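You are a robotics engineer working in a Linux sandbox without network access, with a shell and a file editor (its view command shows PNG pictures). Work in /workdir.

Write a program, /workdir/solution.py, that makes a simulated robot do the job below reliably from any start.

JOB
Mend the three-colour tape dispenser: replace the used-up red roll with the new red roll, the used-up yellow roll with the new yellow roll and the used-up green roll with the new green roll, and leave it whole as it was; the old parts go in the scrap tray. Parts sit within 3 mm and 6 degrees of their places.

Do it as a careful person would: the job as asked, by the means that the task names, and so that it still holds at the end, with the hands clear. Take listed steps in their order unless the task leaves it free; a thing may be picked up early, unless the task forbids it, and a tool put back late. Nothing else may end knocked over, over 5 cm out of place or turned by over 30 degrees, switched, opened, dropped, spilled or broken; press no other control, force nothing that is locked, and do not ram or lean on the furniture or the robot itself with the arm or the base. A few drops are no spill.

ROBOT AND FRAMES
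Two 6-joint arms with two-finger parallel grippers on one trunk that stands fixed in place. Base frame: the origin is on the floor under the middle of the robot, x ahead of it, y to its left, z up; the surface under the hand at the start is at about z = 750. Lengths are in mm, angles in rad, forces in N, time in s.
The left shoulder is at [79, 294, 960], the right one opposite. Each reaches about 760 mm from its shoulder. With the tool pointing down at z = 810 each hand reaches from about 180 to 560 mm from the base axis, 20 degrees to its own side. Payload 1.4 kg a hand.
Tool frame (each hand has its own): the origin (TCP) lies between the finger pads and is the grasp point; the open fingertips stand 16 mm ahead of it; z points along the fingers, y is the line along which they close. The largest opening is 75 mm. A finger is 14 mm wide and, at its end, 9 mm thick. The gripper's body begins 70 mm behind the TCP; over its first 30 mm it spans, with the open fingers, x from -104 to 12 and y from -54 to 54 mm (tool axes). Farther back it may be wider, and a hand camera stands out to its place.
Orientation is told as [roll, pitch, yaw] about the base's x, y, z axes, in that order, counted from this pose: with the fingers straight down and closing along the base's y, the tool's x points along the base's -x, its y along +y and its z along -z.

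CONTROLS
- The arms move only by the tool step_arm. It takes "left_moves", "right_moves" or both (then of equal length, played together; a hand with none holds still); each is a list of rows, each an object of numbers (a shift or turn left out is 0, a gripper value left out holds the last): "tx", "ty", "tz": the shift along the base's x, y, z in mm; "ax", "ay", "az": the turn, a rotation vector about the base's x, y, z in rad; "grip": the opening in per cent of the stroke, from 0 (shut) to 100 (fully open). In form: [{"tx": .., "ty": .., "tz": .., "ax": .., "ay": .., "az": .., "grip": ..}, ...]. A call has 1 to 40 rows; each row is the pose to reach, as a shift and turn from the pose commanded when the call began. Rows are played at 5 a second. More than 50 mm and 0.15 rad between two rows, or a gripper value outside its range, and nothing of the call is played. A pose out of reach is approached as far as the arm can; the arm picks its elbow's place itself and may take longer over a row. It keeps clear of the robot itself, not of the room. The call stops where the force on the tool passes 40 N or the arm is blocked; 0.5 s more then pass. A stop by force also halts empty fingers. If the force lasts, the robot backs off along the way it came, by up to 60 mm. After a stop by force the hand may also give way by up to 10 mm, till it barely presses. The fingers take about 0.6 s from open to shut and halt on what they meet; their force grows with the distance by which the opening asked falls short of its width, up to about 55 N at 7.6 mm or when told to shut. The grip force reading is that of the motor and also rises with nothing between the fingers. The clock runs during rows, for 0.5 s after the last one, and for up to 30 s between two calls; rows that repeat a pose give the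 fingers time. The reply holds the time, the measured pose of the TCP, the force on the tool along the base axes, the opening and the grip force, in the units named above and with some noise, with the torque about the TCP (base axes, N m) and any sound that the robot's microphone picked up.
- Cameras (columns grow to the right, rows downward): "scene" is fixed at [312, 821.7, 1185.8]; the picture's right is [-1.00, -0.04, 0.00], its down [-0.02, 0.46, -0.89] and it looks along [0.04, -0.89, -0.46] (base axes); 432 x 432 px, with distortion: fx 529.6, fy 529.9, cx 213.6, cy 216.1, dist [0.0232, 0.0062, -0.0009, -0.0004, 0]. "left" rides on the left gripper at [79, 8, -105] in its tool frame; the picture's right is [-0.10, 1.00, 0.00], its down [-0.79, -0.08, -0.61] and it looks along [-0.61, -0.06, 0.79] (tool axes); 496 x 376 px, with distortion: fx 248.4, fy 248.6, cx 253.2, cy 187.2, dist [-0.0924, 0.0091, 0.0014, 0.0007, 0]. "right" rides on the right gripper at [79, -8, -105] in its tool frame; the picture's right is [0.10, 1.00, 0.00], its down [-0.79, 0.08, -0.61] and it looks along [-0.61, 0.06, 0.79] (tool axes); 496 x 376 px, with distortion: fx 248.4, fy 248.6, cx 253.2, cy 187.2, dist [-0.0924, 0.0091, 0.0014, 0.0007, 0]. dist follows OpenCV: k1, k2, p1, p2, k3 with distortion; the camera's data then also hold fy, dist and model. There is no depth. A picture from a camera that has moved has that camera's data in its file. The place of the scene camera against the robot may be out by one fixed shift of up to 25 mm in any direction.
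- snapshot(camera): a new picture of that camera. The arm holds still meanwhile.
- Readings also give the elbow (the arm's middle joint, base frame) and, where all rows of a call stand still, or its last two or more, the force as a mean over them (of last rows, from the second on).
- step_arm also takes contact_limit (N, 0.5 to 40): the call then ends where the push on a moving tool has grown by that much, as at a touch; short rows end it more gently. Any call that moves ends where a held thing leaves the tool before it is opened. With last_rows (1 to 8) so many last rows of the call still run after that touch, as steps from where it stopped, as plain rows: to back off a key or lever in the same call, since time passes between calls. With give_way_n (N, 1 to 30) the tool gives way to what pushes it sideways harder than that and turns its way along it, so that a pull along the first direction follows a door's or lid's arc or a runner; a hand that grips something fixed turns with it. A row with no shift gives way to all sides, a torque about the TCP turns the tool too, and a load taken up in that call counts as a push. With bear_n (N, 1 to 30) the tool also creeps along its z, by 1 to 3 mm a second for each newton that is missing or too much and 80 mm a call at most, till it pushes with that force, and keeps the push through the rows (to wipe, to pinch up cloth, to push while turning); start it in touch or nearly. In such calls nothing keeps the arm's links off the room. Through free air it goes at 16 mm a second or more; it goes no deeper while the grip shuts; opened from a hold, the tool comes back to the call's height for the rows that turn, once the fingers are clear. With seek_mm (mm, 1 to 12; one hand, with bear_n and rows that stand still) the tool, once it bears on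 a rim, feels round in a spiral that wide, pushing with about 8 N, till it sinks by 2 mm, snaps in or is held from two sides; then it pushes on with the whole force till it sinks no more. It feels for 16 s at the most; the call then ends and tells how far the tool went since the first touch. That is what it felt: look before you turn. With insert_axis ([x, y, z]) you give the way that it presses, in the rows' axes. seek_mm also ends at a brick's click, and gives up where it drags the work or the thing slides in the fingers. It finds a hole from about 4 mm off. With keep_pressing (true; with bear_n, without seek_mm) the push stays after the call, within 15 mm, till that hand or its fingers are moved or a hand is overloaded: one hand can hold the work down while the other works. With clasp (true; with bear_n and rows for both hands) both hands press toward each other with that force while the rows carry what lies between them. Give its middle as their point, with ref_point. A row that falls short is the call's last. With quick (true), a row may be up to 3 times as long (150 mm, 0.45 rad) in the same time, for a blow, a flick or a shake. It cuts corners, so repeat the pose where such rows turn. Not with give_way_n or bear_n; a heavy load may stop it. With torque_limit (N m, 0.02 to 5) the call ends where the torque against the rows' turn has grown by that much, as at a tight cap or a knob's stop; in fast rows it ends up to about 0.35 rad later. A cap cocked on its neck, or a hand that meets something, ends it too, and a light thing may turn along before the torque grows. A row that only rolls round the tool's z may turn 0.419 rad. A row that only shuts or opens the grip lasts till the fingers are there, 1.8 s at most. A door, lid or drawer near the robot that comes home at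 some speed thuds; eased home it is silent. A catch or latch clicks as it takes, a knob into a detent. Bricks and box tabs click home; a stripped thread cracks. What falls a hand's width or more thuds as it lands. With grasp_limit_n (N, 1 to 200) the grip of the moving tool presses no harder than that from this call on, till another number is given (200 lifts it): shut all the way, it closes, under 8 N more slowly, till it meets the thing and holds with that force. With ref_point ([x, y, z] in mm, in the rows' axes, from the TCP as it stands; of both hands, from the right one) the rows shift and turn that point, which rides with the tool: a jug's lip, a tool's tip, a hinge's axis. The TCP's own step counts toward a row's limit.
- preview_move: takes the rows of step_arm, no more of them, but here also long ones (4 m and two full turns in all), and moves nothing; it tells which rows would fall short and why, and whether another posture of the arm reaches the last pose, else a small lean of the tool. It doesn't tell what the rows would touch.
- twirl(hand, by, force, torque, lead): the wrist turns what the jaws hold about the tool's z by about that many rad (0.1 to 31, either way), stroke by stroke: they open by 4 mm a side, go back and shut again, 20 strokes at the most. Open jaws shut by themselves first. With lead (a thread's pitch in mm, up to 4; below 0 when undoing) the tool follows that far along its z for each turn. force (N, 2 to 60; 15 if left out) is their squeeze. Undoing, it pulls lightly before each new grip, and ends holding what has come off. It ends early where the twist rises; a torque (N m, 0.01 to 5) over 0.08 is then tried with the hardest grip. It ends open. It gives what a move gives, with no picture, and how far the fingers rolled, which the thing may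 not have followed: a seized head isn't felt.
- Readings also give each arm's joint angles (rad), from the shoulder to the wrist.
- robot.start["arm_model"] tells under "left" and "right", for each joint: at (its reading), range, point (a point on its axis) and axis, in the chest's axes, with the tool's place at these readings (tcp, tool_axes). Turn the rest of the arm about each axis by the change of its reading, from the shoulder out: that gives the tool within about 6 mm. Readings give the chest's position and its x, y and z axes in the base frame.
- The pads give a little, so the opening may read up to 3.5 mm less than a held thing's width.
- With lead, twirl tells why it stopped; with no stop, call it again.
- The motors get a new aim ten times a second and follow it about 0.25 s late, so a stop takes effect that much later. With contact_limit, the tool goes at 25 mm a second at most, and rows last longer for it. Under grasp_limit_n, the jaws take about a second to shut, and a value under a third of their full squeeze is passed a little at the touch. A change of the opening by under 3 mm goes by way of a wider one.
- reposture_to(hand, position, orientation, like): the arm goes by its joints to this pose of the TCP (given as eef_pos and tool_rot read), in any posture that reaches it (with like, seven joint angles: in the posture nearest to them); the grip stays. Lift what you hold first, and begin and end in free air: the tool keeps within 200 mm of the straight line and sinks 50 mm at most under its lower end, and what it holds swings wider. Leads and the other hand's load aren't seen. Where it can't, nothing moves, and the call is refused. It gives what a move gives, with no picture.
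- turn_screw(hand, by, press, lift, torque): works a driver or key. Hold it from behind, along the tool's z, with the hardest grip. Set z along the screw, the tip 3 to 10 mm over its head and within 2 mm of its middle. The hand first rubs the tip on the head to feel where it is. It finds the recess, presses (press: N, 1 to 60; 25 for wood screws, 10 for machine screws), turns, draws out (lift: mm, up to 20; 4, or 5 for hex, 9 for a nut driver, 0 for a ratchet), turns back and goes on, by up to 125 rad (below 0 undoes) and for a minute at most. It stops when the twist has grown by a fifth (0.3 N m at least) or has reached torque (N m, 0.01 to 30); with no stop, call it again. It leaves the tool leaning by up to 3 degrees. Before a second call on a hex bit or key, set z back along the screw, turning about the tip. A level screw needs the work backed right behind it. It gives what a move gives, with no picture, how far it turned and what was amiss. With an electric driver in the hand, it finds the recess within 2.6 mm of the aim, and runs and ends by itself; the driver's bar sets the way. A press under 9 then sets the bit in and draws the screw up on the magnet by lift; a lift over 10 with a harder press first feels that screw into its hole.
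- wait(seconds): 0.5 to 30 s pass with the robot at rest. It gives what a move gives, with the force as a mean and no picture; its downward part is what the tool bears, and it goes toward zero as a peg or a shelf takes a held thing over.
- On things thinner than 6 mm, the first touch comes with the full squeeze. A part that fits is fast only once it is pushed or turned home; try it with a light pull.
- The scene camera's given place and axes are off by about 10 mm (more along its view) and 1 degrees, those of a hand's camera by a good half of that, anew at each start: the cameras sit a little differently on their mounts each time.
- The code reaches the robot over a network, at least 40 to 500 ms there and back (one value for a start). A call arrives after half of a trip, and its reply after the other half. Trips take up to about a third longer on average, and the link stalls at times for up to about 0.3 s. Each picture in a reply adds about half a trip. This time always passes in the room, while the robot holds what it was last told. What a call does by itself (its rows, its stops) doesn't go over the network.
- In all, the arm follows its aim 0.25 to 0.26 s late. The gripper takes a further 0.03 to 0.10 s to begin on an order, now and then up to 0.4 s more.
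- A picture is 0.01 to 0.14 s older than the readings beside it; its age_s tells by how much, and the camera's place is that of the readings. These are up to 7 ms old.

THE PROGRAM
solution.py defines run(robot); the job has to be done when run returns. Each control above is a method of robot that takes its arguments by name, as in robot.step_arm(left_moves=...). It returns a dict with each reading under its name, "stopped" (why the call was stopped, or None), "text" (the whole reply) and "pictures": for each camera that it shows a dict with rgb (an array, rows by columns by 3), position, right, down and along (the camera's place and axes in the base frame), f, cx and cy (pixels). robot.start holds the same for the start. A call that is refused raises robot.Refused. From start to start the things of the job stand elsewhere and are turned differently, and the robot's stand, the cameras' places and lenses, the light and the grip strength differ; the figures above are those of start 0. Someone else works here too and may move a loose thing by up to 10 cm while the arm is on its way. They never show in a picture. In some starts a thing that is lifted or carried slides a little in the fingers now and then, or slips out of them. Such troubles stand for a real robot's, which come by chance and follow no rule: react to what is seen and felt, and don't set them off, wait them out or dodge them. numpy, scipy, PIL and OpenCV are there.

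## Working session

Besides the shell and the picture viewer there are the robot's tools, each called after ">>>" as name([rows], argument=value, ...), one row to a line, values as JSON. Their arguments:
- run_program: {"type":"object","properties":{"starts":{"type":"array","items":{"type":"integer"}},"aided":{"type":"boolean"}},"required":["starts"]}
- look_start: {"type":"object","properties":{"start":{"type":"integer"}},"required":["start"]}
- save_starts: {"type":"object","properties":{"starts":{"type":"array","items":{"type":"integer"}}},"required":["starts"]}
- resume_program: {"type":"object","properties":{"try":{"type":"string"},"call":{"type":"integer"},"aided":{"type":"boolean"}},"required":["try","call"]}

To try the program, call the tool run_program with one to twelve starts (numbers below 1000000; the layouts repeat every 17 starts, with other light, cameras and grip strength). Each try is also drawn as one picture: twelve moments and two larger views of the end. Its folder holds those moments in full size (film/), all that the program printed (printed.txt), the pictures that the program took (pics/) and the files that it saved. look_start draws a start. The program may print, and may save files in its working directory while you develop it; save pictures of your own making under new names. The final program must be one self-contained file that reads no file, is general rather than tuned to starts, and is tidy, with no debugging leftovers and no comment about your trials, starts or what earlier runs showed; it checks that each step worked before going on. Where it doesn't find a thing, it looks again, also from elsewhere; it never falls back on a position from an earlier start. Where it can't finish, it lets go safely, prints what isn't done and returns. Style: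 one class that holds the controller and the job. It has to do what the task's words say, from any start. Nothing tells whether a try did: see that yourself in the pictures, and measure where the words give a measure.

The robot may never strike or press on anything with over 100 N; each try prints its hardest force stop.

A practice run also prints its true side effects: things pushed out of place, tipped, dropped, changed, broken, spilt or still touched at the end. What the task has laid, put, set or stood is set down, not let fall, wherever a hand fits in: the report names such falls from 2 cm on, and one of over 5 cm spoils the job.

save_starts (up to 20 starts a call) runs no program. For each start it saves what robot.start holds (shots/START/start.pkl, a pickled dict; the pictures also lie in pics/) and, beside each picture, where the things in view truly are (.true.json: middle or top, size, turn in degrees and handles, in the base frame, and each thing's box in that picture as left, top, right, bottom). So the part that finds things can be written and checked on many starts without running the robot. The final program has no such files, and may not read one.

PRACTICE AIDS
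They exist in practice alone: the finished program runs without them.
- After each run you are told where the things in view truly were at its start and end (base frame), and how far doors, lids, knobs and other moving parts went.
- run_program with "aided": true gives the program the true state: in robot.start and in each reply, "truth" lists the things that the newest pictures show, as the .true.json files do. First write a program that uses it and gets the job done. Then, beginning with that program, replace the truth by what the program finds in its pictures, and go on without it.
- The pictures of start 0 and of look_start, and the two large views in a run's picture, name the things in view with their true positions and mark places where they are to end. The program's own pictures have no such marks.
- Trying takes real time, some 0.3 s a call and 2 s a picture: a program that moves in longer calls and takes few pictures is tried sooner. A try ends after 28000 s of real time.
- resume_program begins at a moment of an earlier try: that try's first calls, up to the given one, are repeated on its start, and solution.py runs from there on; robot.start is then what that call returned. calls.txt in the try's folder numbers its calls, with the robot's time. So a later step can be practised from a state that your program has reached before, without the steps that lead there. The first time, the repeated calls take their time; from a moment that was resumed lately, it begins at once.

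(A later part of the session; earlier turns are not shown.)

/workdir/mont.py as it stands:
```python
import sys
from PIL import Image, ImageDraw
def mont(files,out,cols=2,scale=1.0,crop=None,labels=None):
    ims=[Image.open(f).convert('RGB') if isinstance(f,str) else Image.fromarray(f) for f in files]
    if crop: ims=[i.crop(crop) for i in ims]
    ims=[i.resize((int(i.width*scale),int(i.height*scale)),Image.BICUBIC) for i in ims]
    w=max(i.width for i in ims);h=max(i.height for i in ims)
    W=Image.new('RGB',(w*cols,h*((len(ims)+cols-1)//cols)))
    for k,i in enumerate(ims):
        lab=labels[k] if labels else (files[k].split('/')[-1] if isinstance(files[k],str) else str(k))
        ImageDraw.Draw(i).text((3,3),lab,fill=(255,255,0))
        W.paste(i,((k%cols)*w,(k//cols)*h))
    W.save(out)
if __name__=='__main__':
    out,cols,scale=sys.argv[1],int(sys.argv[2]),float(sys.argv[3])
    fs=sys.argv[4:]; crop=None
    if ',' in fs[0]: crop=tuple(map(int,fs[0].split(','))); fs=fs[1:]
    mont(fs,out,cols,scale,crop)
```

>>> run_program(starts=[246,247,248,249,254,1000,2003,30011,40004,500009,600016,777777])

```text
start 246: the program ran to its end; ended at 804 s after 363 calls; force stops 0; side effects: none; picture: runs/043_start246/film.png
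truly, at the start (base frame, mm): three-colour tape dispenser middle [368.0, -16.0, 778.0], turned -83.0 degrees; ribbed spindle middle [385.0, 41.0, 795.0], turned -88.0 degrees; ribbed spindle middle [391.0, -13.0, 795.0], turned -88.0 degrees; ribbed spindle middle [397.0, -67.0, 795.0], turned -88.0 degrees; red roll middle [509.0, -103.0, 759.0], turned 161.0 degrees; yellow roll middle [281.0, -198.0, 759.0], turned -76.0 degrees; green roll middle [294.0, -375.0, 759.0], turned -82.0 degrees; used-up red roll middle [385.0, 41.0, 795.0], turned 97.0 degrees; used-up yellow roll middle [391.0, -13.0, 795.0], turned 97.0 degrees; used-up green roll middle [397.0, -67.0, 795.0], turned 97.0 degrees; scrap top [381.0, 207.0, 754.0], turned -98.0 degrees; supply tray middle [395.0, -290.0, 756.0], turned -90.0 degrees; scrap tray middle [381.0, 207.0, 762.0], turned -98.0 degrees; clear tape roll middle [601.0, -222.0, 756.0], turned -90.0 degrees; empty tape core middle [622.0, -67.0, 787.0], turned 100.0 degrees; tape spindle middle [622.0, -63.0, 787.0], turned 90.0 degrees
truly, at the end (base frame, mm): three-colour tape dispenser middle [368.0, -16.0, 778.0], turned -83.0 degrees; ribbed spindle middle [384.0, 41.0, 795.0], turned -172.0 degrees; ribbed spindle middle [391.0, -13.0, 795.0], turned 7.0 degrees; ribbed spindle middle [397.0, -67.0, 795.0], turned -173.0 degrees; red roll middle [384.0, 41.0, 795.0], turned 8.0 degrees; yellow roll middle [391.0, -13.0, 795.0], turned 7.0 degrees; green roll middle [397.0, -67.0, 795.0], turned -173.0 degrees; used-up red roll middle [428.0, 203.0, 771.0], turned -98.0 degrees; used-up yellow roll middle [350.0, 207.0, 771.0], turned 82.0 degrees; used-up green roll middle [329.0, 247.0, 771.0], turned -144.0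 degrees; supply tray middle [395.0, -290.0, 756.0], turned -90.0 degrees; scrap tray middle [378.0, 207.0, 762.0], turned -98.0 degrees; front right aerial middle [670.0, 303.0, 820.0], turned to -16.2 degrees (shut 0.0, open -75.0); network plug middle [676.0, 379.0, 779.0], turned -99.0 degrees; clear tape roll middle [601.0, -222.0, 756.0], turned -90.0 degrees; router power plug middle [698.0, 473.0, 777.0], turned -99.0 degrees
truly, parts that move: front right aerial turns from 0 (shut) to -75 (open) degrees: -16.2 at the start, -16.2 to -16.2 on the way, -16.2 at the end; tape end slides from 0 (shut) to 90 (open) mm: 0 at the start, 0 to 0 on the way, 0 at the end
The dispenser is mended.

start 247: the program ran to its end; ended at 834 s after 388 calls; force stops 0; side effects: none; picture: runs/043_start247/film.png
truly, at the start (base frame, mm): three-colour tape dispenser middle [451.0, 85.0, 778.0], turned -84.0 degrees; ribbed spindle middle [468.0, 142.0, 795.0], turned -89.0 degrees; ribbed spindle middle [474.0, 88.0, 795.0], turned -89.0 degrees; ribbed spindle middle [479.0, 34.0, 795.0], turned -89.0 degrees; red roll middle [539.0, -361.0, 759.0], turned -7.0 degrees; yellow roll middle [406.0, -114.0, 759.0], turned -170.0 degrees; green roll middle [624.0, -100.0, 759.0], turned 116.0 degrees; used-up red roll middle [468.0, 142.0, 795.0], turned 97.0 degrees; used-up yellow roll middle [474.0, 88.0, 795.0], turned 97.0 degrees; used-up green roll middle [479.0, 34.0, 795.0], turned 97.0 degrees; scrap top [459.0, 300.0, 754.0], turned -59.0 degrees; scrap tray middle [459.0, 300.0, 762.0], turned -59.0 degrees; supply tray middle [495.0, -240.0, 756.0], turned -90.0 degrees; stapler arm middle [431.0, -751.0, 791.0], turned to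 -0.0 degrees (shut 0.0, open 9.0); stapler middle [430.0, -750.0, 766.0], turned -20.0 degrees
truly, at the end (base frame, mm): three-colour tape dispenser middle [451.0, 85.0, 778.0], turned -84.0 degrees; ribbed spindle middle [474.0, 88.0, 795.0], turned -174.0 degrees; ribbed spindle middle [479.0, 34.0, 795.0], turned -173.0 degrees; red roll middle [469.0, 141.0, 795.0], turned 6.0 degrees; yellow roll middle [474.0, 88.0, 795.0], turned 6.0 degrees; green roll middle [479.0, 34.0, 795.0], turned 7.0 degrees; used-up red roll middle [413.0, 280.0, 771.0], turned -59.0 degrees; used-up yellow roll middle [498.0, 300.0, 771.0], turned -103.0 degrees; used-up green roll middle [447.0, 327.0, 771.0], turned -104.0 degrees; scrap top [459.0, 300.0, 754.0], turned -59.0 degrees; scrap tray middle [459.0, 300.0, 762.0], turned -59.0 degrees; supply tray middle [495.0, -240.0, 756.0], turned -90.0 degrees; stapler arm middle [431.0, -751.0, 791.0], turned to -0.0 degrees (shut 0.0, open 9.0)
truly, parts that move: stapler arm turns from 0 (shut) to 9 (open) degrees: -0 at the start, -0 to -0 on the way, -0 at the end; front right aerial turns from 0 (shut) to -75 (open) degrees: -16.2 at the start, -16.2 to -16.2 on the way, -16.2 at the end; tape end slides from 0 (shut) to 90 (open) mm: 0 at the start, 0 to 0 on the way, 0 at the end; router power button slides from 0 (shut) to 2 (open) mm: -0 at the start, -0 to -0 on the way, -0 at the end; right aerial turns from 0 (shut) to -75 (open) degrees: -5.1 at the start, -5.1 to -5.1 on the way, -5.1 at the end
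The dispenser is mended.

start 248: the program ran to its end; ended at 855 s after 420 calls; force stops 0; side effects: none; picture: runs/043_start248/film.png
truly, at the start (base frame, mm): three-colour tape dispenser middle [360.0, -169.0, 778.0], turned -98.0 degrees; ribbed spindle middle [390.0, -119.0, 795.0], turned -103.0 degrees; ribbed spindle middle [382.0, -173.0, 795.0], turned -103.0 degrees; ribbed spindle middle [375.0, -226.0, 795.0], turned -103.0 degrees; red roll middle [222.0, -45.0, 759.0], turned -178.0 degrees; yellow roll middle [189.0, -434.0, 759.0], turned 168.0 degrees; green roll middle [439.0, -454.0, 759.0], turned 72.0 degrees; used-up red roll middle [390.0, -119.0, 795.0], turned 82.0 degrees; used-up yellow roll middle [382.0, -173.0, 795.0], turned 82.0 degrees; used-up green roll middle [375.0, -226.0, 795.0], turned 82.0 degrees; scrap top [245.0, 114.0, 754.0], turned -112.0 degrees; supply tray middle [295.0, -340.0, 756.0], turned -90.0 degrees; scrap tray middle [245.0, 114.0, 762.0], turned -112.0 degrees; tape spindle middle [522.0, -113.0, 787.0], turned 90.0 degrees; empty tape core middle [522.0, -116.0, 787.0], turned 100.0 degrees; tape dispenser middle [512.0, -113.0, 776.0], turned -90.0 degrees
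truly, at the end (base frame, mm): three-colour tape dispenser middle [360.0, -169.0, 778.0], turned -98.0 degrees; ribbed spindle middle [391.0, -118.0, 795.0], turned -8.0 degrees; ribbed spindle middle [383.0, -173.0, 795.0], turned -9.0 degrees; ribbed spindle middle [375.0, -225.0, 795.0], turned -8.0 degrees; red roll middle [391.0, -118.0, 795.0], turned -8.0 degrees; yellow roll middle [383.0, -173.0, 795.0], turned 171.0 degrees; green roll middle [375.0, -225.0, 795.0], turned 172.0 degrees; used-up red roll middle [280.0, 135.0, 771.0], turned -21.0 degrees; used-up yellow roll middle [259.0, 89.0, 771.0], turned -22.0 degrees; used-up green roll middle [216.0, 127.0, 771.0], turned 20.0 degrees; scrap top [247.0, 116.0, 754.0], turned -112.0 degrees; supply tray middle [295.0, -340.0, 756.0], turned -90.0 degrees; clear tape roll middle [501.0, -272.0, 756.0], turned -90.0 degrees; front right aerial middle [570.0, 253.0, 820.0], turned to -16.2 degrees (shut 0.0, open -75.0); network plug middle [576.0, 329.0, 779.0], turned -99.0 degrees; scrap tray middle [247.0, 116.0, 762.0], turned -112.0 degrees
truly, parts that move: front right aerial turns from 0 (shut) to -75 (open) degrees: -16.2 at the start, -16.2 to -16.2 on the way, -16.2 at the end; tape end slides from 0 (shut) to 90 (open) mm: 0 at the start, 0 to 0 on the way, 0 at the end; pairing button slides from 0 (shut) to 2 (open) mm: -0 at the start, -0 to -0 on the way, -0 at the end; right aerial turns from 0 (shut) to -75 (open) degrees: -5.1 at the start, -5.1 to -5.1 on the way, -5.1 at the end; router power button slides from 0 (shut) to 2 (open) mm: -0 at the start, -0 to -0 on the way, -0 at the end
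the used-up yellow roll has moved in the right hand
the used-up yellow roll has moved in the right hand
The dispenser is mended.

start 249: the program ran to its end; ended at 895 s after 389 calls; force stops 0; side effects: none; picture: runs/043_start249/film.png
truly, at the start (base frame, mm): three-colour tape dispenser middle [475.0, 83.0, 778.0], turned -84.0 degrees; ribbed spindle middle [492.0, 139.0, 795.0], turned -89.0 degrees; ribbed spindle middle [498.0, 85.0, 795.0], turned -89.0 degrees; ribbed spindle middle [503.0, 32.0, 795.0], turned -89.0 degrees; red roll middle [403.0, -249.0, 763.0], turned -120.0 degrees; yellow roll middle [625.0, -92.0, 759.0], turned -85.0 degrees; green roll middle [409.0, -80.0, 759.0], turned -165.0 degrees; used-up red roll middle [492.0, 139.0, 795.0], turned 96.0 degrees; used-up yellow roll middle [498.0, 85.0, 795.0], turned 96.0 degrees; used-up green roll middle [503.0, 32.0, 795.0], turned 96.0 degrees; scrap top [444.0, 344.0, 754.0], turned -53.0 degrees; supply tray middle [477.0, -232.0, 756.0], turned -93.0 degrees; scrap tray middle [444.0, 344.0, 762.0], turned -53.0 degrees; clear tape roll middle [701.0, -122.0, 756.0], turned -90.0 degrees
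truly, at the end (base frame, mm): three-colour tape dispenser middle [475.0, 83.0, 778.0], turned -84.0 degrees; ribbed spindle middle [492.0, 140.0, 795.0], turned -174.0 degrees; ribbed spindle middle [498.0, 86.0, 795.0], turned -174.0 degrees; ribbed spindle middle [503.0, 32.0, 795.0], turned -173.0 degrees; red roll middle [492.0, 140.0, 795.0], turned -174.0 degrees; yellow roll middle [498.0, 86.0, 795.0], turned -175.0 degrees; green roll middle [503.0, 32.0, 795.0], turned 7.0 degrees; used-up red roll middle [442.0, 303.0, 771.0], turned 82.0 degrees; used-up yellow roll middle [450.0, 377.0, 771.0], turned 82.0 degrees; used-up green roll middle [388.0, 335.0, 771.0], turned 127.0 degrees; scrap top [444.0, 345.0, 754.0], turned -53.0 degrees; scrap tray middle [444.0, 345.0, 762.0], turned -53.0 degrees; supply tray middle [477.0, -232.0, 756.0], turned -93.0 degrees; stapler arm middle [431.0, -700.0, 791.0], turned to -0.0 degrees (shut 0.0, open 9.0); stapler middle [430.0, -700.0, 766.0], turned -20.0 degrees
truly, parts that move: stapler arm turns from 0 (shut) to 9 (open) degrees: -0 at the start, -0 to -0 on the way, -0 at the end; tape end slides from 0 (shut) to 90 (open) mm: 0 at the start, 0 to 0 on the way, 0 at the end; front right aerial turns from 0 (shut) to -75 (open) degrees: -16.2 at the start, -16.2 to -16.2 on the way, -16.2 at the end; right aerial turns from 0 (shut) to -75 (open) degrees: -5.1 at the start, -5.1 to -5.1 on the way, -5.1 at the end; router power button slides from 0 (shut) to 2 (open) mm: -0 at the start, -0 to -0 on the way, -0 at the end
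The dispenser is mended.

start 254: the program ran to its end; ended at 822 s after 362 calls; force stops 0; side effects: none; picture: runs/043_start254/film.png
truly, at the start (base frame, mm): three-colour tape dispenser middle [325.0, 48.0, 778.0], turned -105.0 degrees; ribbed spindle middle [361.0, 94.0, 795.0], turned -109.0 degrees; ribbed spindle middle [348.0, 42.0, 795.0], turned -109.0 degrees; ribbed spindle middle [334.0, -11.0, 795.0], turned -109.0 degrees; red roll middle [485.0, -93.0, 759.0], turned -120.0 degrees; yellow roll middle [363.0, -362.0, 759.0], turned -138.0 degrees; green roll middle [315.0, -126.0, 759.0], turned -80.0 degrees; used-up red roll middle [361.0, 94.0, 795.0], turned 76.0 degrees; used-up yellow roll middle [348.0, 42.0, 795.0], turned 76.0 degrees; used-up green roll middle [334.0, -11.0, 795.0], turned 76.0 degrees; scrap top [300.0, 262.0, 754.0], turned -86.0 degrees; scrap tray middle [300.0, 262.0, 762.0], turned -86.0 degrees; supply tray middle [345.0, -240.0, 756.0], turned -90.0 degrees; empty tape core middle [572.0, -17.0, 787.0], turned 100.0 degrees; tape spindle middle [572.0, -13.0, 787.0], turned 90.0 degrees; clear tape roll middle [551.0, -172.0, 756.0], turned -90.0 degrees
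truly, at the end (base frame, mm): three-colour tape dispenser middle [325.0, 47.0, 778.0], turned -105.0 degrees; ribbed spindle middle [362.0, 94.0, 795.0], turned 166.0 degrees; ribbed spindle middle [348.0, 42.0, 795.0], turned 165.0 degrees; ribbed spindle middle [334.0, -10.0, 795.0], turned -15.0 degrees; red roll middle [362.0, 94.0, 795.0], turned -14.0 degrees; yellow roll middle [348.0, 42.0, 795.0], turned -15.0 degrees; green roll middle [334.0, -10.0, 795.0], turned -15.0 degrees; used-up red roll middle [354.0, 271.0, 771.0], turned -86.0 degrees; used-up yellow roll middle [281.0, 235.0, 771.0], turned -176.0 degrees; used-up green roll middle [277.0, 285.0, 771.0], turned -176.0 degrees; scrap top [300.0, 262.0, 754.0], turned -86.0 degrees; scrap tray middle [300.0, 262.0, 762.0], turned -86.0 degrees; supply tray middle [345.0, -240.0, 756.0], turned -90.0 degrees; stapler arm middle [281.0, -751.0, 791.0], turned to -0.0 degrees (shut 0.0, open 9.0); tape end middle [527.0, -171.0, 756.0], slid to 0.0 (shut 0.0, open 90.0); stapler middle [280.0, -750.0, 766.0], turned -20.0 degrees
truly, parts that move: front right aerial turns from 0 (shut) to -75 (open) degrees: -16.2 at the start, -16.2 to -16.2 on the way, -16.2 at the end; right aerial turns from 0 (shut) to -75 (open) degrees: -5.1 at the start, -5.1 to -5.1 on the way, -5.1 at the end; stapler arm turns from 0 (shut) to 9 (open) degrees: -0 at the start, -0 to -0 on the way, -0 at the end; tape end slides from 0 (shut) to 90 (open) mm: 0 at the start, 0 to 0 on the way, 0 at the end; router power button slides from 0 (shut) to 2 (open) mm: -0 at the start, -0 to -0 on the way, -0 at the end
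The dispenser is mended.

start 1000: the program ran to its end; ended at 887 s after 412 calls; force stops 0; side effects: none; picture: runs/043_start1000/film.png
truly, at the start (base frame, mm): three-colour tape dispenser middle [462.0, -36.0, 778.0], turned -58.0 degrees; ribbed spindle middle [453.0, 22.0, 795.0], turned -62.0 degrees; ribbed spindle middle [482.0, -24.0, 795.0], turned -62.0 degrees; ribbed spindle middle [510.0, -70.0, 795.0], turned -62.0 degrees; red roll middle [418.0, -298.0, 763.0], turned -85.0 degrees; yellow roll middle [486.0, -375.0, 759.0], turned 50.0 degrees; green roll middle [505.0, -274.0, 763.0], turned 25.0 degrees; used-up red roll middle [453.0, 22.0, 795.0], turned 123.0 degrees; used-up yellow roll middle [482.0, -24.0, 795.0], turned 123.0 degrees; used-up green roll middle [510.0, -70.0, 795.0], turned 123.0 degrees; scrap top [411.0, 190.0, 754.0], turned -98.0 degrees; scrap tray middle [411.0, 190.0, 762.0], turned -98.0 degrees; supply tray middle [418.0, -297.0, 756.0], turned -85.0 degrees; clear tape roll middle [651.0, -222.0, 756.0], turned -90.0 degrees
truly, at the end (base frame, mm): three-colour tape dispenser middle [462.0, -36.0, 778.0], turned -58.0 degrees; ribbed spindle middle [453.0, 23.0, 795.0], turned -148.0 degrees; ribbed spindle middle [481.0, -24.0, 795.0], turned 33.0 degrees; ribbed spindle middle [510.0, -71.0, 795.0], turned 31.0 degrees; red roll middle [453.0, 23.0, 795.0], turned -148.0 degrees; yellow roll middle [481.0, -24.0, 795.0], turned 33.0 degrees; green roll middle [510.0, -71.0, 795.0], turned -149.0 degrees; used-up red roll middle [463.0, 178.0, 771.0], turned 81.0 degrees; used-up yellow roll middle [360.0, 195.0, 771.0], turned 82.0 degrees; used-up green roll middle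 [407.0, 162.0, 771.0], turned 126.0 degrees; scrap top [411.0, 189.0, 754.0], turned -98.0 degrees; supply tray middle [418.0, -297.0, 756.0], turned -85.0 degrees; scrap tray middle [411.0, 189.0, 762.0], turned -98.0 degrees; clear tape roll middle [651.0, -222.0, 756.0], turned -90.0 degrees
truly, parts that move: front right aerial turns from 0 (shut) to -75 (open) degrees: -16.2 at the start, -16.2 to -16.2 on the way, -16.2 at the end; stapler arm turns from 0 (shut) to 9 (open) degrees: -0 at the start, -0 to -0 on the way, -0 at the end; tape end slides from 0 (shut) to 90 (open) mm: 0 at the start, 0 to 0 on the way, 0 at the end
The dispenser is mended.

start 2003: the program ran to its end; ended at 810 s after 418 calls; force stops 0; side effects: none; picture: runs/043_start2003/film.png
truly, at the start (base frame, mm): three-colour tape dispenser middle [462.0, -36.0, 778.0], turned -58.0 degrees; ribbed spindle middle [453.0, 22.0, 795.0], turned -62.0 degrees; ribbed spindle middle [482.0, -24.0, 795.0], turned -62.0 degrees; ribbed spindle middle [510.0, -70.0, 795.0], turned -62.0 degrees; red roll middle [418.0, -298.0, 763.0], turned -85.0 degrees; yellow roll middle [486.0, -375.0, 759.0], turned 50.0 degrees; green roll middle [505.0, -274.0, 763.0], turned 25.0 degrees; used-up red roll middle [453.0, 22.0, 795.0], turned 123.0 degrees; used-up yellow roll middle [482.0, -24.0, 795.0], turned 123.0 degrees; used-up green roll middle [510.0, -70.0, 795.0], turned 123.0 degrees; scrap top [411.0, 190.0, 754.0], turned -98.0 degrees; supply tray middle [418.0, -297.0, 756.0], turned -85.0 degrees; scrap tray middle [411.0, 190.0, 762.0], turned -98.0 degrees; clear tape roll middle [651.0, -222.0, 756.0], turned -90.0 degrees; empty tape core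 middle [672.0, -66.0, 787.0], turned 100.0 degrees; tape spindle middle [672.0, -63.0, 787.0], turned 90.0 degrees
truly, at the end (base frame, mm): three-colour tape dispenser middle [462.0, -36.0, 778.0], turned -58.0 degrees; ribbed spindle middle [454.0, 21.0, 795.0], turned -147.0 degrees; ribbed spindle middle [482.0, -23.0, 795.0], turned 32.0 degrees; ribbed spindle middle [510.0, -69.0, 795.0], turned 32.0 degrees; red roll middle [454.0, 21.0, 795.0], turned -147.0 degrees; yellow roll middle [482.0, -23.0, 795.0], turned 32.0 degrees; green roll middle [510.0, -69.0, 795.0], turned -148.0 degrees; used-up red roll middle [456.0, 180.0, 771.0], turned 82.0 degrees; used-up yellow roll middle [378.0, 190.0, 771.0], turned 83.0 degrees; used-up green roll middle [356.0, 223.0, 771.0], turned 38.0 degrees; scrap top [405.0, 188.0, 754.0], turned -98.0 degrees; supply tray middle [414.0, -298.0, 756.0], turned -85.0 degrees; scrap tray middle [405.0, 188.0, 762.0], turned -98.0 degrees; clear tape roll middle [651.0, -222.0, 756.0], turned -90.0 degrees
truly, parts that move: front right aerial turns from 0 (shut) to -75 (open) degrees: -16.2 at the start, -16.2 to -16.2 on the way, -16.2 at the end; tape end slides from 0 (shut) to 90 (open) mm: 0 at the start, 0 to 0 on the way, 0 at the end
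the right arm stopped: stopped in row 1 (right hand): the held thing left the tool; the commanded pose is now the measured one
The dispenser is mended.

start 30011: the program ran to its end; ended at 779 s after 382 calls; force stops 0; side effects: none; picture: runs/043_start30011/film.png
truly, at the start (base frame, mm): three-colour tape dispenser middle [322.0, -61.0, 778.0], turned -74.0 degrees; ribbed spindle middle [329.0, -2.0, 795.0], turned -78.0 degrees; ribbed spindle middle [344.0, -54.0, 795.0], turned -78.0 degrees; ribbed spindle middle [359.0, -106.0, 795.0], turned -78.0 degrees; red roll middle [186.0, -455.0, 759.0], turned 172.0 degrees; yellow roll middle [328.0, -231.0, 759.0], turned -40.0 degrees; green roll middle [429.0, -230.0, 759.0], turned 2.0 degrees; used-up red roll middle [329.0, -2.0, 795.0], turned 107.0 degrees; used-up yellow roll middle [344.0, -54.0, 795.0], turned 107.0 degrees; used-up green roll middle [359.0, -106.0, 795.0], turned 107.0 degrees; scrap top [355.0, 173.0, 754.0], turned -81.0 degrees; supply tray middle [295.0, -340.0, 756.0], turned -90.0 degrees; scrap tray middle [355.0, 173.0, 762.0], turned -81.0 degrees; clear tape roll middle [501.0, -272.0, 756.0], turned -90.0 degrees; empty tape core middle [522.0, -117.0, 787.0], turned 100.0 degrees; tape spindle middle [522.0, -113.0, 787.0], turned 90.0 degrees
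truly, at the end (base frame, mm): three-colour tape dispenser middle [322.0, -61.0, 778.0], turned -74.0 degrees; ribbed spindle middle [329.0, -2.0, 795.0], turned -163.0 degrees; ribbed spindle middle [344.0, -54.0, 795.0], turned 17.0 degrees; ribbed spindle middle [359.0, -106.0, 795.0], turned -163.0 degrees; red roll middle [329.0, -2.0, 795.0], turned -164.0 degrees; yellow roll middle [344.0, -54.0, 795.0], turned -163.0 degrees; green roll middle [359.0, -106.0, 795.0], turned -163.0 degrees; used-up red roll middle [403.0, 186.0, 771.0], turned -81.0 degrees; used-up yellow roll middle [335.0, 137.0, 771.0], turned 55.0 degrees; used-up green roll middle [328.0, 193.0, 771.0], turned -171.0 degrees; supply tray middle [295.0, -340.0, 756.0], turned -90.0 degrees; scrap tray middle [355.0, 173.0, 762.0], turned -81.0 degrees; clear tape roll middle [501.0, -272.0, 756.0], turned -90.0 degrees; front right aerial middle [570.0, 253.0, 820.0], turned to -16.2 degrees (shut 0.0, open -75.0); network plug middle [576.0, 329.0, 779.0], turned -99.0 degrees; sticky note middle [640.0, 365.0, 814.0], turned -88.0 degrees
truly, parts that move: front right aerial turns from 0 (shut) to -75 (open) degrees: -16.2 at the start, -16.2 to -16.2 on the way, -16.2 at the end; router power button slides from 0 (shut) to 2 (open) mm: -0 at the start, -0 to -0 on the way, -0 at the end; tape end slides from 0 (shut) to 90 (open) mm: 0 at the start, 0 to 0 on the way, 0 at the end; right aerial turns from 0 (shut) to -75 (open) degrees: -5.1 at the start, -5.1 to -5.1 on the way, -5.1 at the end; pairing button slides from 0 (shut) to 2 (open) mm: -0 at the start, -0 to -0 on the way, -0 at the end
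The dispenser is mended.

start 40004: the program ran to its end; ended at 853 s after 382 calls; force stops 0; side effects: none; picture: runs/043_start40004/film.png
truly, at the start (base frame, mm): three-colour tape dispenser middle [313.0, 83.0, 778.0], turned -93.0 degrees; ribbed spindle middle [339.0, 136.0, 795.0], turned -97.0 degrees; ribbed spindle middle [336.0, 82.0, 795.0], turned -97.0 degrees; ribbed spindle middle [333.0, 28.0, 795.0], turned -97.0 degrees; red roll middle [336.0, -65.0, 759.0], turned -174.0 degrees; yellow roll middle [541.0, 126.0, 759.0], turned 168.0 degrees; green roll middle [465.0, -294.0, 759.0], turned -32.0 degrees; used-up red roll middle [339.0, 136.0, 795.0], turned 88.0 degrees; used-up yellow roll middle [336.0, 82.0, 795.0], turned 88.0 degrees; used-up green roll middle [333.0, 28.0, 795.0], turned 88.0 degrees; scrap top [401.0, 344.0, 754.0], turned -95.0 degrees; scrap tray middle [401.0, 344.0, 762.0], turned -95.0 degrees; supply tray middle [395.0, -190.0, 756.0], turned -90.0 degrees; tape spindle middle [622.0, 37.0, 787.0], turned 90.0 degrees; empty tape core middle [622.0, 34.0, 787.0], turned 100.0 degrees; tape dispenser middle [612.0, 37.0, 776.0], turned -90.0 degrees
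truly, at the end (base frame, mm): three-colour tape dispenser middle [313.0, 83.0, 778.0], turned -93.0 degrees; ribbed spindle middle [339.0, 136.0, 795.0], turned -2.0 degrees; ribbed spindle middle [336.0, 82.0, 795.0], turned 177.0 degrees; ribbed spindle middle [333.0, 29.0, 795.0], turned 177.0 degrees; red roll middle [339.0, 136.0, 795.0], turned -2.0 degrees; yellow roll middle [336.0, 82.0, 795.0], turned -3.0 degrees; green roll middle [333.0, 29.0, 795.0], turned 177.0 degrees; used-up red roll middle [451.0, 336.0, 771.0], turned 85.0 degrees; used-up yellow roll middle [352.0, 346.0, 771.0], turned 85.0 degrees; used-up green roll middle [404.0, 350.0, 771.0], turned -95.0 degrees; scrap top [401.0, 344.0, 754.0], turned -95.0 degrees; scrap tray middle [401.0, 344.0, 762.0], turned -95.0 degrees; supply tray middle [395.0, -190.0, 756.0], turned -90.0 degrees; stapler arm middle [331.0, -700.0, 791.0], turned to -0.0 degrees (shut 0.0, open 9.0); stapler middle [330.0, -700.0, 766.0], turned -20.0 degrees; front right aerial middle [670.0, 403.0, 820.0], turned to -16.2 degrees (shut 0.0, open -75.0)
truly, parts that move: front right aerial turns from 0 (shut) to -75 (open) degrees: -16.2 at the start, -16.2 to -16.2 on the way, -16.2 at the end; stapler arm turns from 0 (shut) to 9 (open) degrees: -0 at the start, -0 to -0 on the way, -0 at the end; tape end slides from 0 (shut) to 90 (open) mm: 0 at the start, 0 to 0 on the way, 0 at the end; router power button slides from 0 (shut) to 2 (open) mm: -0 at the start, -0 to -0 on the way, -0 at the end; right aerial turns from 0 (shut) to -75 (open) degrees: -5.1 at the start, -5.1 to -5.1 on the way, -5.1 at the end
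The dispenser is mended.

start 500009: the program ran to its end; ended at 692 s after 361 calls; force stops 0; side effects: none; picture: runs/043_start500009/film.png
truly, at the start (base frame, mm): three-colour tape dispenser middle [371.0, 147.0, 778.0], turned -145.0 degrees; ribbed spindle middle [429.0, 159.0, 795.0], turned -150.0 degrees; ribbed spindle middle [384.0, 128.0, 795.0], turned -150.0 degrees; ribbed spindle middle [340.0, 98.0, 795.0], turned -150.0 degrees; red roll middle [308.0, -262.0, 759.0], turned 74.0 degrees; yellow roll middle [492.0, -243.0, 759.0], turned -88.0 degrees; green roll middle [360.0, -116.0, 763.0], turned -103.0 degrees; used-up red roll middle [429.0, 159.0, 795.0], turned 35.0 degrees; used-up yellow roll middle [384.0, 128.0, 795.0], turned 35.0 degrees; used-up green roll middle [340.0, 98.0, 795.0], turned 35.0 degrees; scrap top [356.0, 364.0, 754.0], turned -102.0 degrees; supply tray middle [407.0, -135.0, 756.0], turned -88.0 degrees; scrap tray middle [356.0, 364.0, 762.0], turned -102.0 degrees; clear tape roll middle [601.0, -72.0, 756.0], turned -90.0 degrees; empty tape core middle [622.0, 83.0, 787.0], turned 100.0 degrees; tape spindle middle [622.0, 87.0, 787.0], turned 90.0 degrees
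truly, at the end (base frame, mm): three-colour tape dispenser middle [371.0, 147.0, 778.0], turned -145.0 degrees; ribbed spindle middle [429.0, 159.0, 795.0], turned -55.0 degrees; ribbed spindle middle [385.0, 129.0, 795.0], turned -56.0 degrees; ribbed spindle middle [340.0, 98.0, 795.0], turned -56.0 degrees; red roll middle [429.0, 159.0, 795.0], turned 125.0 degrees; yellow roll middle [385.0, 129.0, 795.0], turned -56.0 degrees; green roll middle [340.0, 98.0, 795.0], turned -56.0 degrees; used-up red roll middle [409.0, 356.0, 771.0], turned -103.0 degrees; used-up yellow roll middle [329.0, 374.0, 771.0], turned -57.0 degrees; used-up green roll middle [377.0, 330.0, 771.0], turned 123.0 degrees; scrap top [356.0, 364.0, 754.0], turned -102.0 degrees; scrap tray middle [356.0, 364.0, 762.0], turned -102.0 degrees; stapler arm middle [331.0, -651.0, 791.0], turned to -0.0 degrees (shut 0.0, open 9.0); stapler middle [330.0, -650.0, 766.0], turned -20.0 degrees; supply tray middle [407.0, -135.0, 756.0], turned -88.0 degrees; highlighter middle [490.0, -650.0, 759.0], turned -10.0 degrees
truly, parts that move: front right aerial turns from 0 (shut) to -75 (open) degrees: -16.2 at the start, -16.2 to -16.2 on the way, -16.2 at the end; stapler arm turns from 0 (shut) to 9 (open) degrees: -0 at the start, -0 to -0 on the way, -0 at the end; tape end slides from 0 (shut) to 90 (open) mm: 0 at the start, 0 to 0 on the way, 0 at the end
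The dispenser is mended.

start 600016: the program ran to its end; ended at 764 s after 388 calls; force stops 0; side effects: none; picture: runs/043_start600016/film.png
truly, at the start (base frame, mm): three-colour tape dispenser middle [326.0, -95.0, 778.0], turned -81.0 degrees; ribbed spindle middle [341.0, -38.0, 795.0], turned -86.0 degrees; ribbed spindle middle [349.0, -92.0, 795.0], turned -86.0 degrees; ribbed spindle middle [357.0, -145.0, 795.0], turned -86.0 degrees; red roll middle [493.0, -200.0, 759.0], turned 99.0 degrees; yellow roll middle [347.0, -333.0, 763.0], turned -116.0 degrees; green roll middle [370.0, -428.0, 759.0], turned -16.0 degrees; used-up red roll middle [341.0, -38.0, 795.0], turned 99.0 degrees; used-up yellow roll middle [349.0, -92.0, 795.0], turned 99.0 degrees; used-up green roll middle [357.0, -145.0, 795.0], turned 99.0 degrees; scrap top [422.0, 154.0, 754.0], turned -120.0 degrees; supply tray middle [349.0, -346.0, 756.0], turned -90.0 degrees; scrap tray middle [422.0, 154.0, 762.0], turned -120.0 degrees; clear tape roll middle [551.0, -272.0, 756.0], turned -90.0 degrees; empty tape core middle [572.0, -117.0, 787.0], turned 100.0 degrees; tape spindle middle [572.0, -113.0, 787.0], turned 90.0 degrees
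truly, at the end (base frame, mm): three-colour tape dispenser middle [326.0, -95.0, 778.0], turned -81.0 degrees; ribbed spindle middle [341.0, -38.0, 795.0], turned -171.0 degrees; ribbed spindle middle [349.0, -91.0, 795.0], turned -171.0 degrees; ribbed spindle middle [357.0, -145.0, 795.0], turned -170.0 degrees; red roll middle [341.0, -38.0, 795.0], turned 9.0 degrees; yellow roll middle [349.0, -91.0, 795.0], turned -171.0 degrees; green roll middle [357.0, -145.0, 795.0], turned 9.0 degrees; used-up red roll middle [470.0, 133.0, 771.0], turned -120.0 degrees; used-up yellow roll middle [382.0, 184.0, 771.0], turned -120.0 degrees; used-up green roll middle [410.0, 137.0, 771.0], turned -119.0 degrees; supply tray middle [349.0, -346.0, 756.0], turned -90.0 degrees; scrap tray middle [422.0, 154.0, 762.0], turned -120.0 degrees; tape end middle [527.0, -271.0, 756.0], slid to 0.0 (shut 0.0, open 90.0); clear tape roll middle [551.0, -272.0, 756.0], turned -90.0 degrees; empty tape core middle [572.0, -117.0, 787.0], turned 100.0 degrees
truly, parts that move: front right aerial turns from 0 (shut) to -75 (open) degrees: -16.2 at the start, -16.2 to -16.2 on the way, -16.2 at the end; front left aerial turns from 0 (shut) to 75 (open) degrees: 63.7 at the start, 63.7 to 63.7 on the way, 63.7 at the end; right aerial turns from 0 (shut) to -75 (open) degrees: -5.1 at the start, -5.1 to -5.1 on the way, -5.1 at the end; pairing button slides from 0 (shut) to 2 (open) mm: -0 at the start, -0 to -0 on the way, -0 at the end; tape end slides from 0 (shut) to 90 (open) mm: 0 at the start, 0 to 0 on the way, 0 at the end; router power button slides from 0 (shut) to 2 (open) mm: -0 at the start, -0 to -0 on the way, -0 at the end
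The dispenser is mended.

start 777777: the program ran to its end; ended at 1192 s after 642 calls; force stops 0; side effects: none; picture: runs/043_start777777/film.png
truly, at the start (base frame, mm): three-colour tape dispenser middle [360.0, -169.0, 778.0], turned -98.0 degrees; ribbed spindle middle [390.0, -119.0, 795.0], turned -103.0 degrees; ribbed spindle middle [382.0, -173.0, 795.0], turned -103.0 degrees; ribbed spindle middle [374.0, -226.0, 795.0], turned -103.0 degrees; red roll middle [222.0, -45.0, 759.0], turned -178.0 degrees; yellow roll middle [189.0, -434.0, 759.0], turned 168.0 degrees; green roll middle [439.0, -454.0, 759.0], turned 72.0 degrees; used-up red roll middle [390.0, -119.0, 795.0], turned 82.0 degrees; used-up yellow roll middle [382.0, -173.0, 795.0], turned 82.0 degrees; used-up green roll middle [374.0, -226.0, 795.0], turned 82.0 degrees; scrap top [245.0, 114.0, 754.0], turned -112.0 degrees; supply tray middle [295.0, -340.0, 756.0], turned -90.0 degrees; scrap tray middle [245.0, 114.0, 762.0], turned -112.0 degrees; clear tape roll middle [501.0, -272.0, 756.0], turned -90.0 degrees; tape spindle middle [522.0, -113.0, 787.0], turned 90.0 degrees; empty tape core middle [522.0, -117.0, 787.0], turned 100.0 degrees
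truly, at the end (base frame, mm): three-colour tape dispenser middle [360.0, -169.0, 778.0], turned -98.0 degrees; ribbed spindle middle [391.0, -118.0, 795.0], turned -8.0 degrees; ribbed spindle middle [383.0, -173.0, 795.0], turned 172.0 degrees; ribbed spindle middle [374.0, -226.0, 795.0], turned -8.0 degrees; red roll middle [391.0, -118.0, 795.0], turned 172.0 degrees; yellow roll middle [383.0, -173.0, 795.0], turned -8.0 degrees; green roll middle [374.0, -226.0, 795.0], turned 172.0 degrees; used-up red roll middle [278.0, 129.0, 771.0], turned -23.0 degrees; used-up yellow roll middle [255.0, 78.0, 771.0], turned -23.0 degrees; used-up green roll middle [227.0, 152.0, 771.0], turned -113.0 degrees; supply tray middle [293.0, -342.0, 756.0], turned -90.0 degrees; clear tape roll middle [501.0, -272.0, 756.0], turned -90.0 degrees; scrap tray middle [245.0, 114.0, 762.0], turned -112.0 degrees; empty tape core middle [522.0, -117.0, 787.0], turned 100.0 degrees; tape spindle middle [522.0, -113.0, 787.0], turned 90.0 degrees; tape dispenser middle [512.0, -113.0, 776.0], turned -90.0 degrees
truly, parts that move: front right aerial turns from 0 (shut) to -75 (open) degrees: -16.2 at the start, -16.2 to -16.2 on the way, -16.2 at the end; tape end slides from 0 (shut) to 90 (open) mm: 0 at the start, 0 to 0 on the way, 0 at the end; right aerial turns from 0 (shut) to -75 (open) degrees: -5.1 at the start, -5.1 to -5.1 on the way, -5.1 at the end; router power button slides from 0 (shut) to 2 (open) mm: -0 at the start, -0 to -0 on the way, -0 at the end; front left aerial turns from 0 (shut) to 75 (open) degrees: 63.7 at the start, 63.7 to 63.7 on the way, 63.7 at the end; pairing button slides from 0 (shut) to 2 (open) mm: -0 at the start, -0 to -0 on the way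, -0 at the end
the new yellow roll does not sit in its bay
the spindle has come loose in the new yellow roll
the left hand does not see the new yellow roll
the left hand does not see the new yellow roll
the spindle in the new yellow roll is out of reach
the new yellow roll is out of the right hand's reach
The dispenser is mended.
```

```bash
cd /workdir && for s in 777777 2003; do ls runs/043_start$s/pics/*.png | xargs -n1 basename | tr '\n' ' ' | sed 's/.png//g; s/_right/r/g; s/_left/l/g'; echo; echo; done
```

```text
000l 000r 000_scene 004r 007r 009r 012r 014r 017l 019l 022l 024l 027l 030l 032l 034l 037l 041r 045l 049r 053l 057r 067r 069r 079r 087r 090r 092l 095l 118r 122r 130r 136l 139l 151l 159l 161l 164r 167r 175r 178l 181l 188r 192r 195r 210r 213r 215r 227r 231r 239r 249r 251r 253l 257l 283r 287r 294r 298l 302l 313l 324l 326l 328r 331r 340r 342l 345l 353r 357r 360r 374r 381r 383r 385r 387r 390r 392r 400r 403r 405l 409l 419l 422l 424r 428r 438r 441r 444r 462r 464l 470r 473l 479r 491r 499r 507r 510r 518r 526r 528r 530l 533l 542r 545r 553r 558l 561l 572l 582l 585l 587r 590r 598r 601r 603l 606l 613r 617r 620r 634r 637l 644l 646l 649r 652r 662r 664l 667l 674r 677r 680r 695r 

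000l 000r 000_scene 004r 008r 012r 016r 018r 022l 025l 029l 031l 034l 037l 045l 049l 052r 055r 066l 070l 078l 082r 085r 098r 106r 115r 118r 129r 131r 134l 137l 146l 150r 153r 159l 165l 168l 182l 186r 193r 196r 206l 214l 217l 220r 223r 232l 236l 243l 247r 250r 261r 269r 271r 273l 277l 285l 287r 290r 298l 301l 304l 318l 321r 333r 336r 344r 355r 357r 359l 362l 374r 377r 384r 390l 393l 404l 411l 414l 416r 419r 428r 430l 433l 440r 444r 447r 460r 
```

```bash
cd /workdir && P=runs/043_start777777/pics; python3 mont.py v/m.jpg 5 0.76 $(for n in 353_right 357_right 360_right 374_right 381_right 387_right 392_right 400_right 403_right 405_left 409_left 419_left 422_left 424_right 428_right 438_right 441_right 444_right 462_right 464_left; do echo $P/$n.png; done)
```

```text
(no output)
```

View /workdir/v/m.jpg

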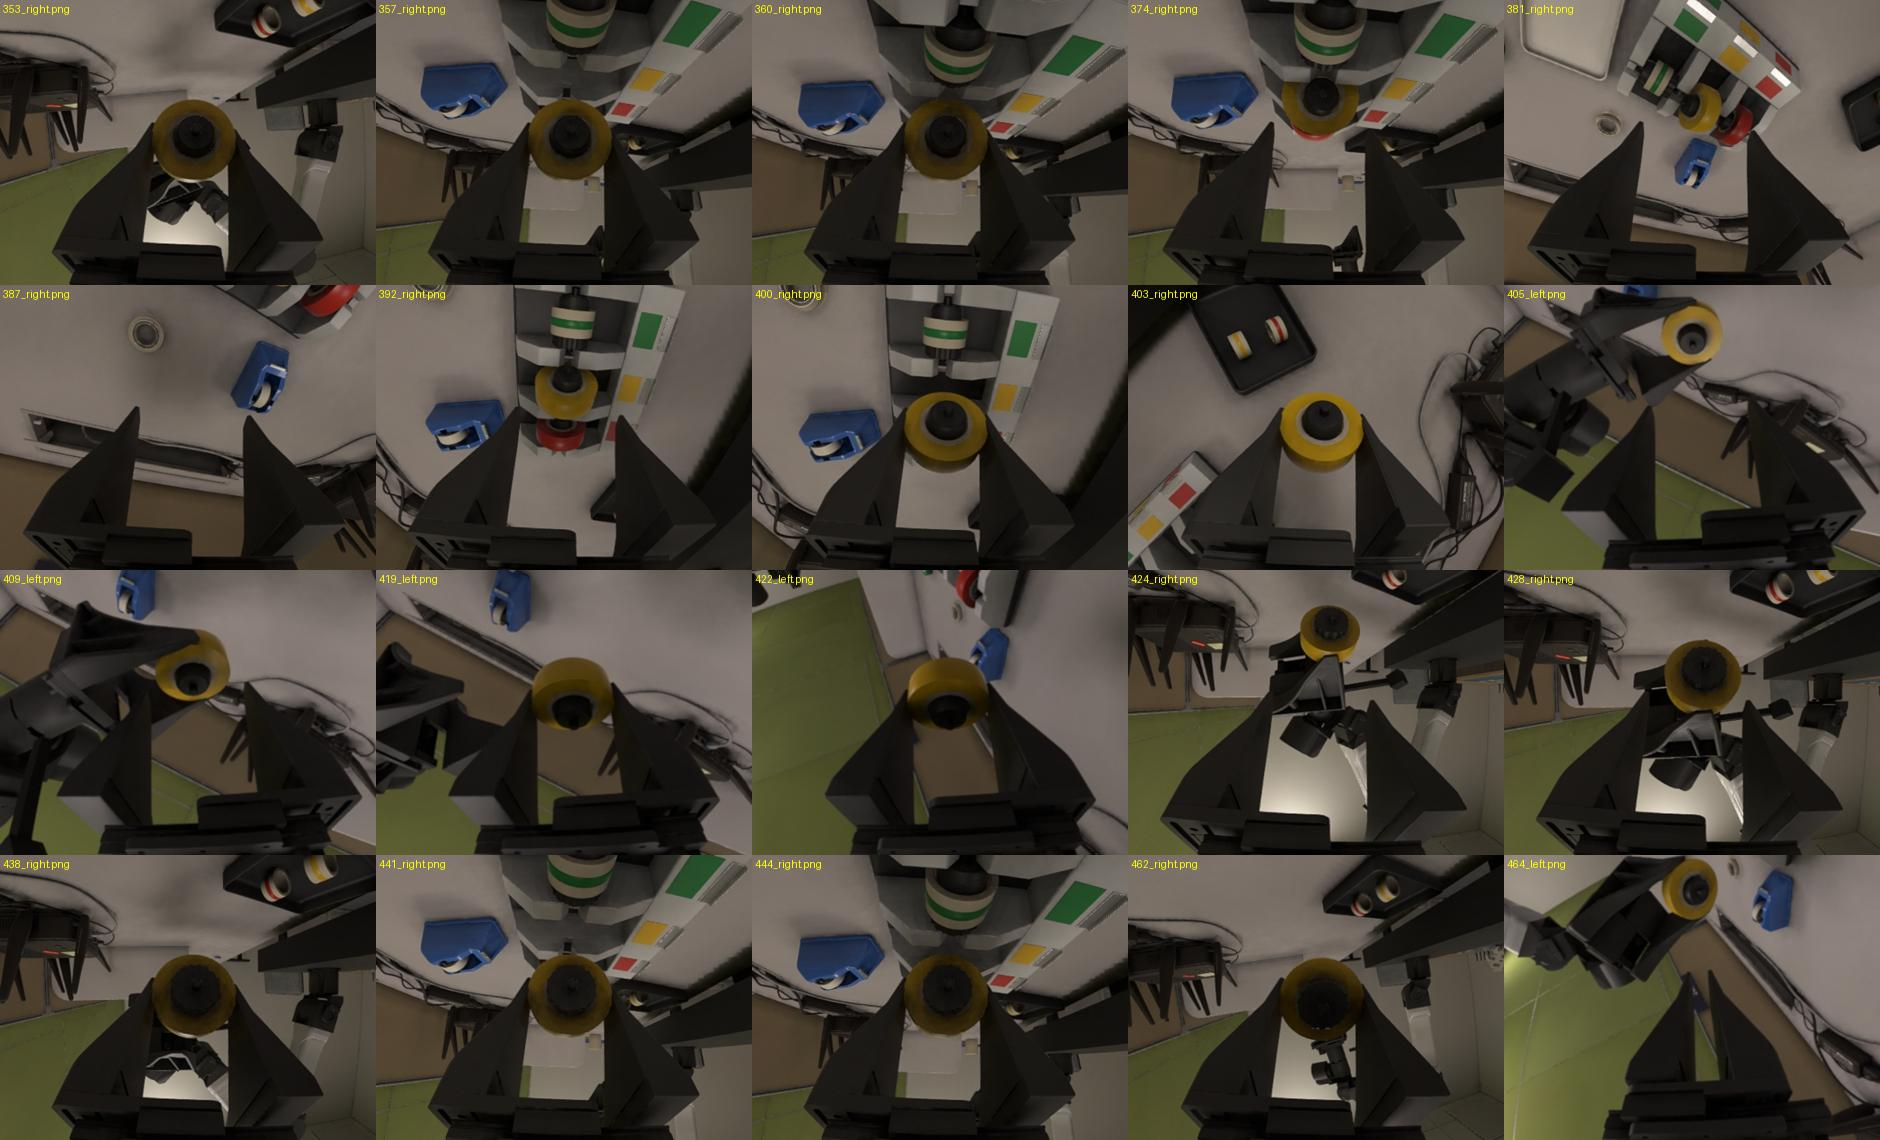

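```bash
cd /workdir && P=runs/043_start777777/pics; python3 mont.py v/m.jpg 5 0.76 $(for n in 470_right 473_left 479_right 491_right 499_right 507_right 518_right 526_right 533_left 542_right 545_right 553_right 558_left 572_left 587_right 590_right 598_right 613_right 680_right 695_right; do echo $P/$n.png; done)
```

```text
(no output)
```

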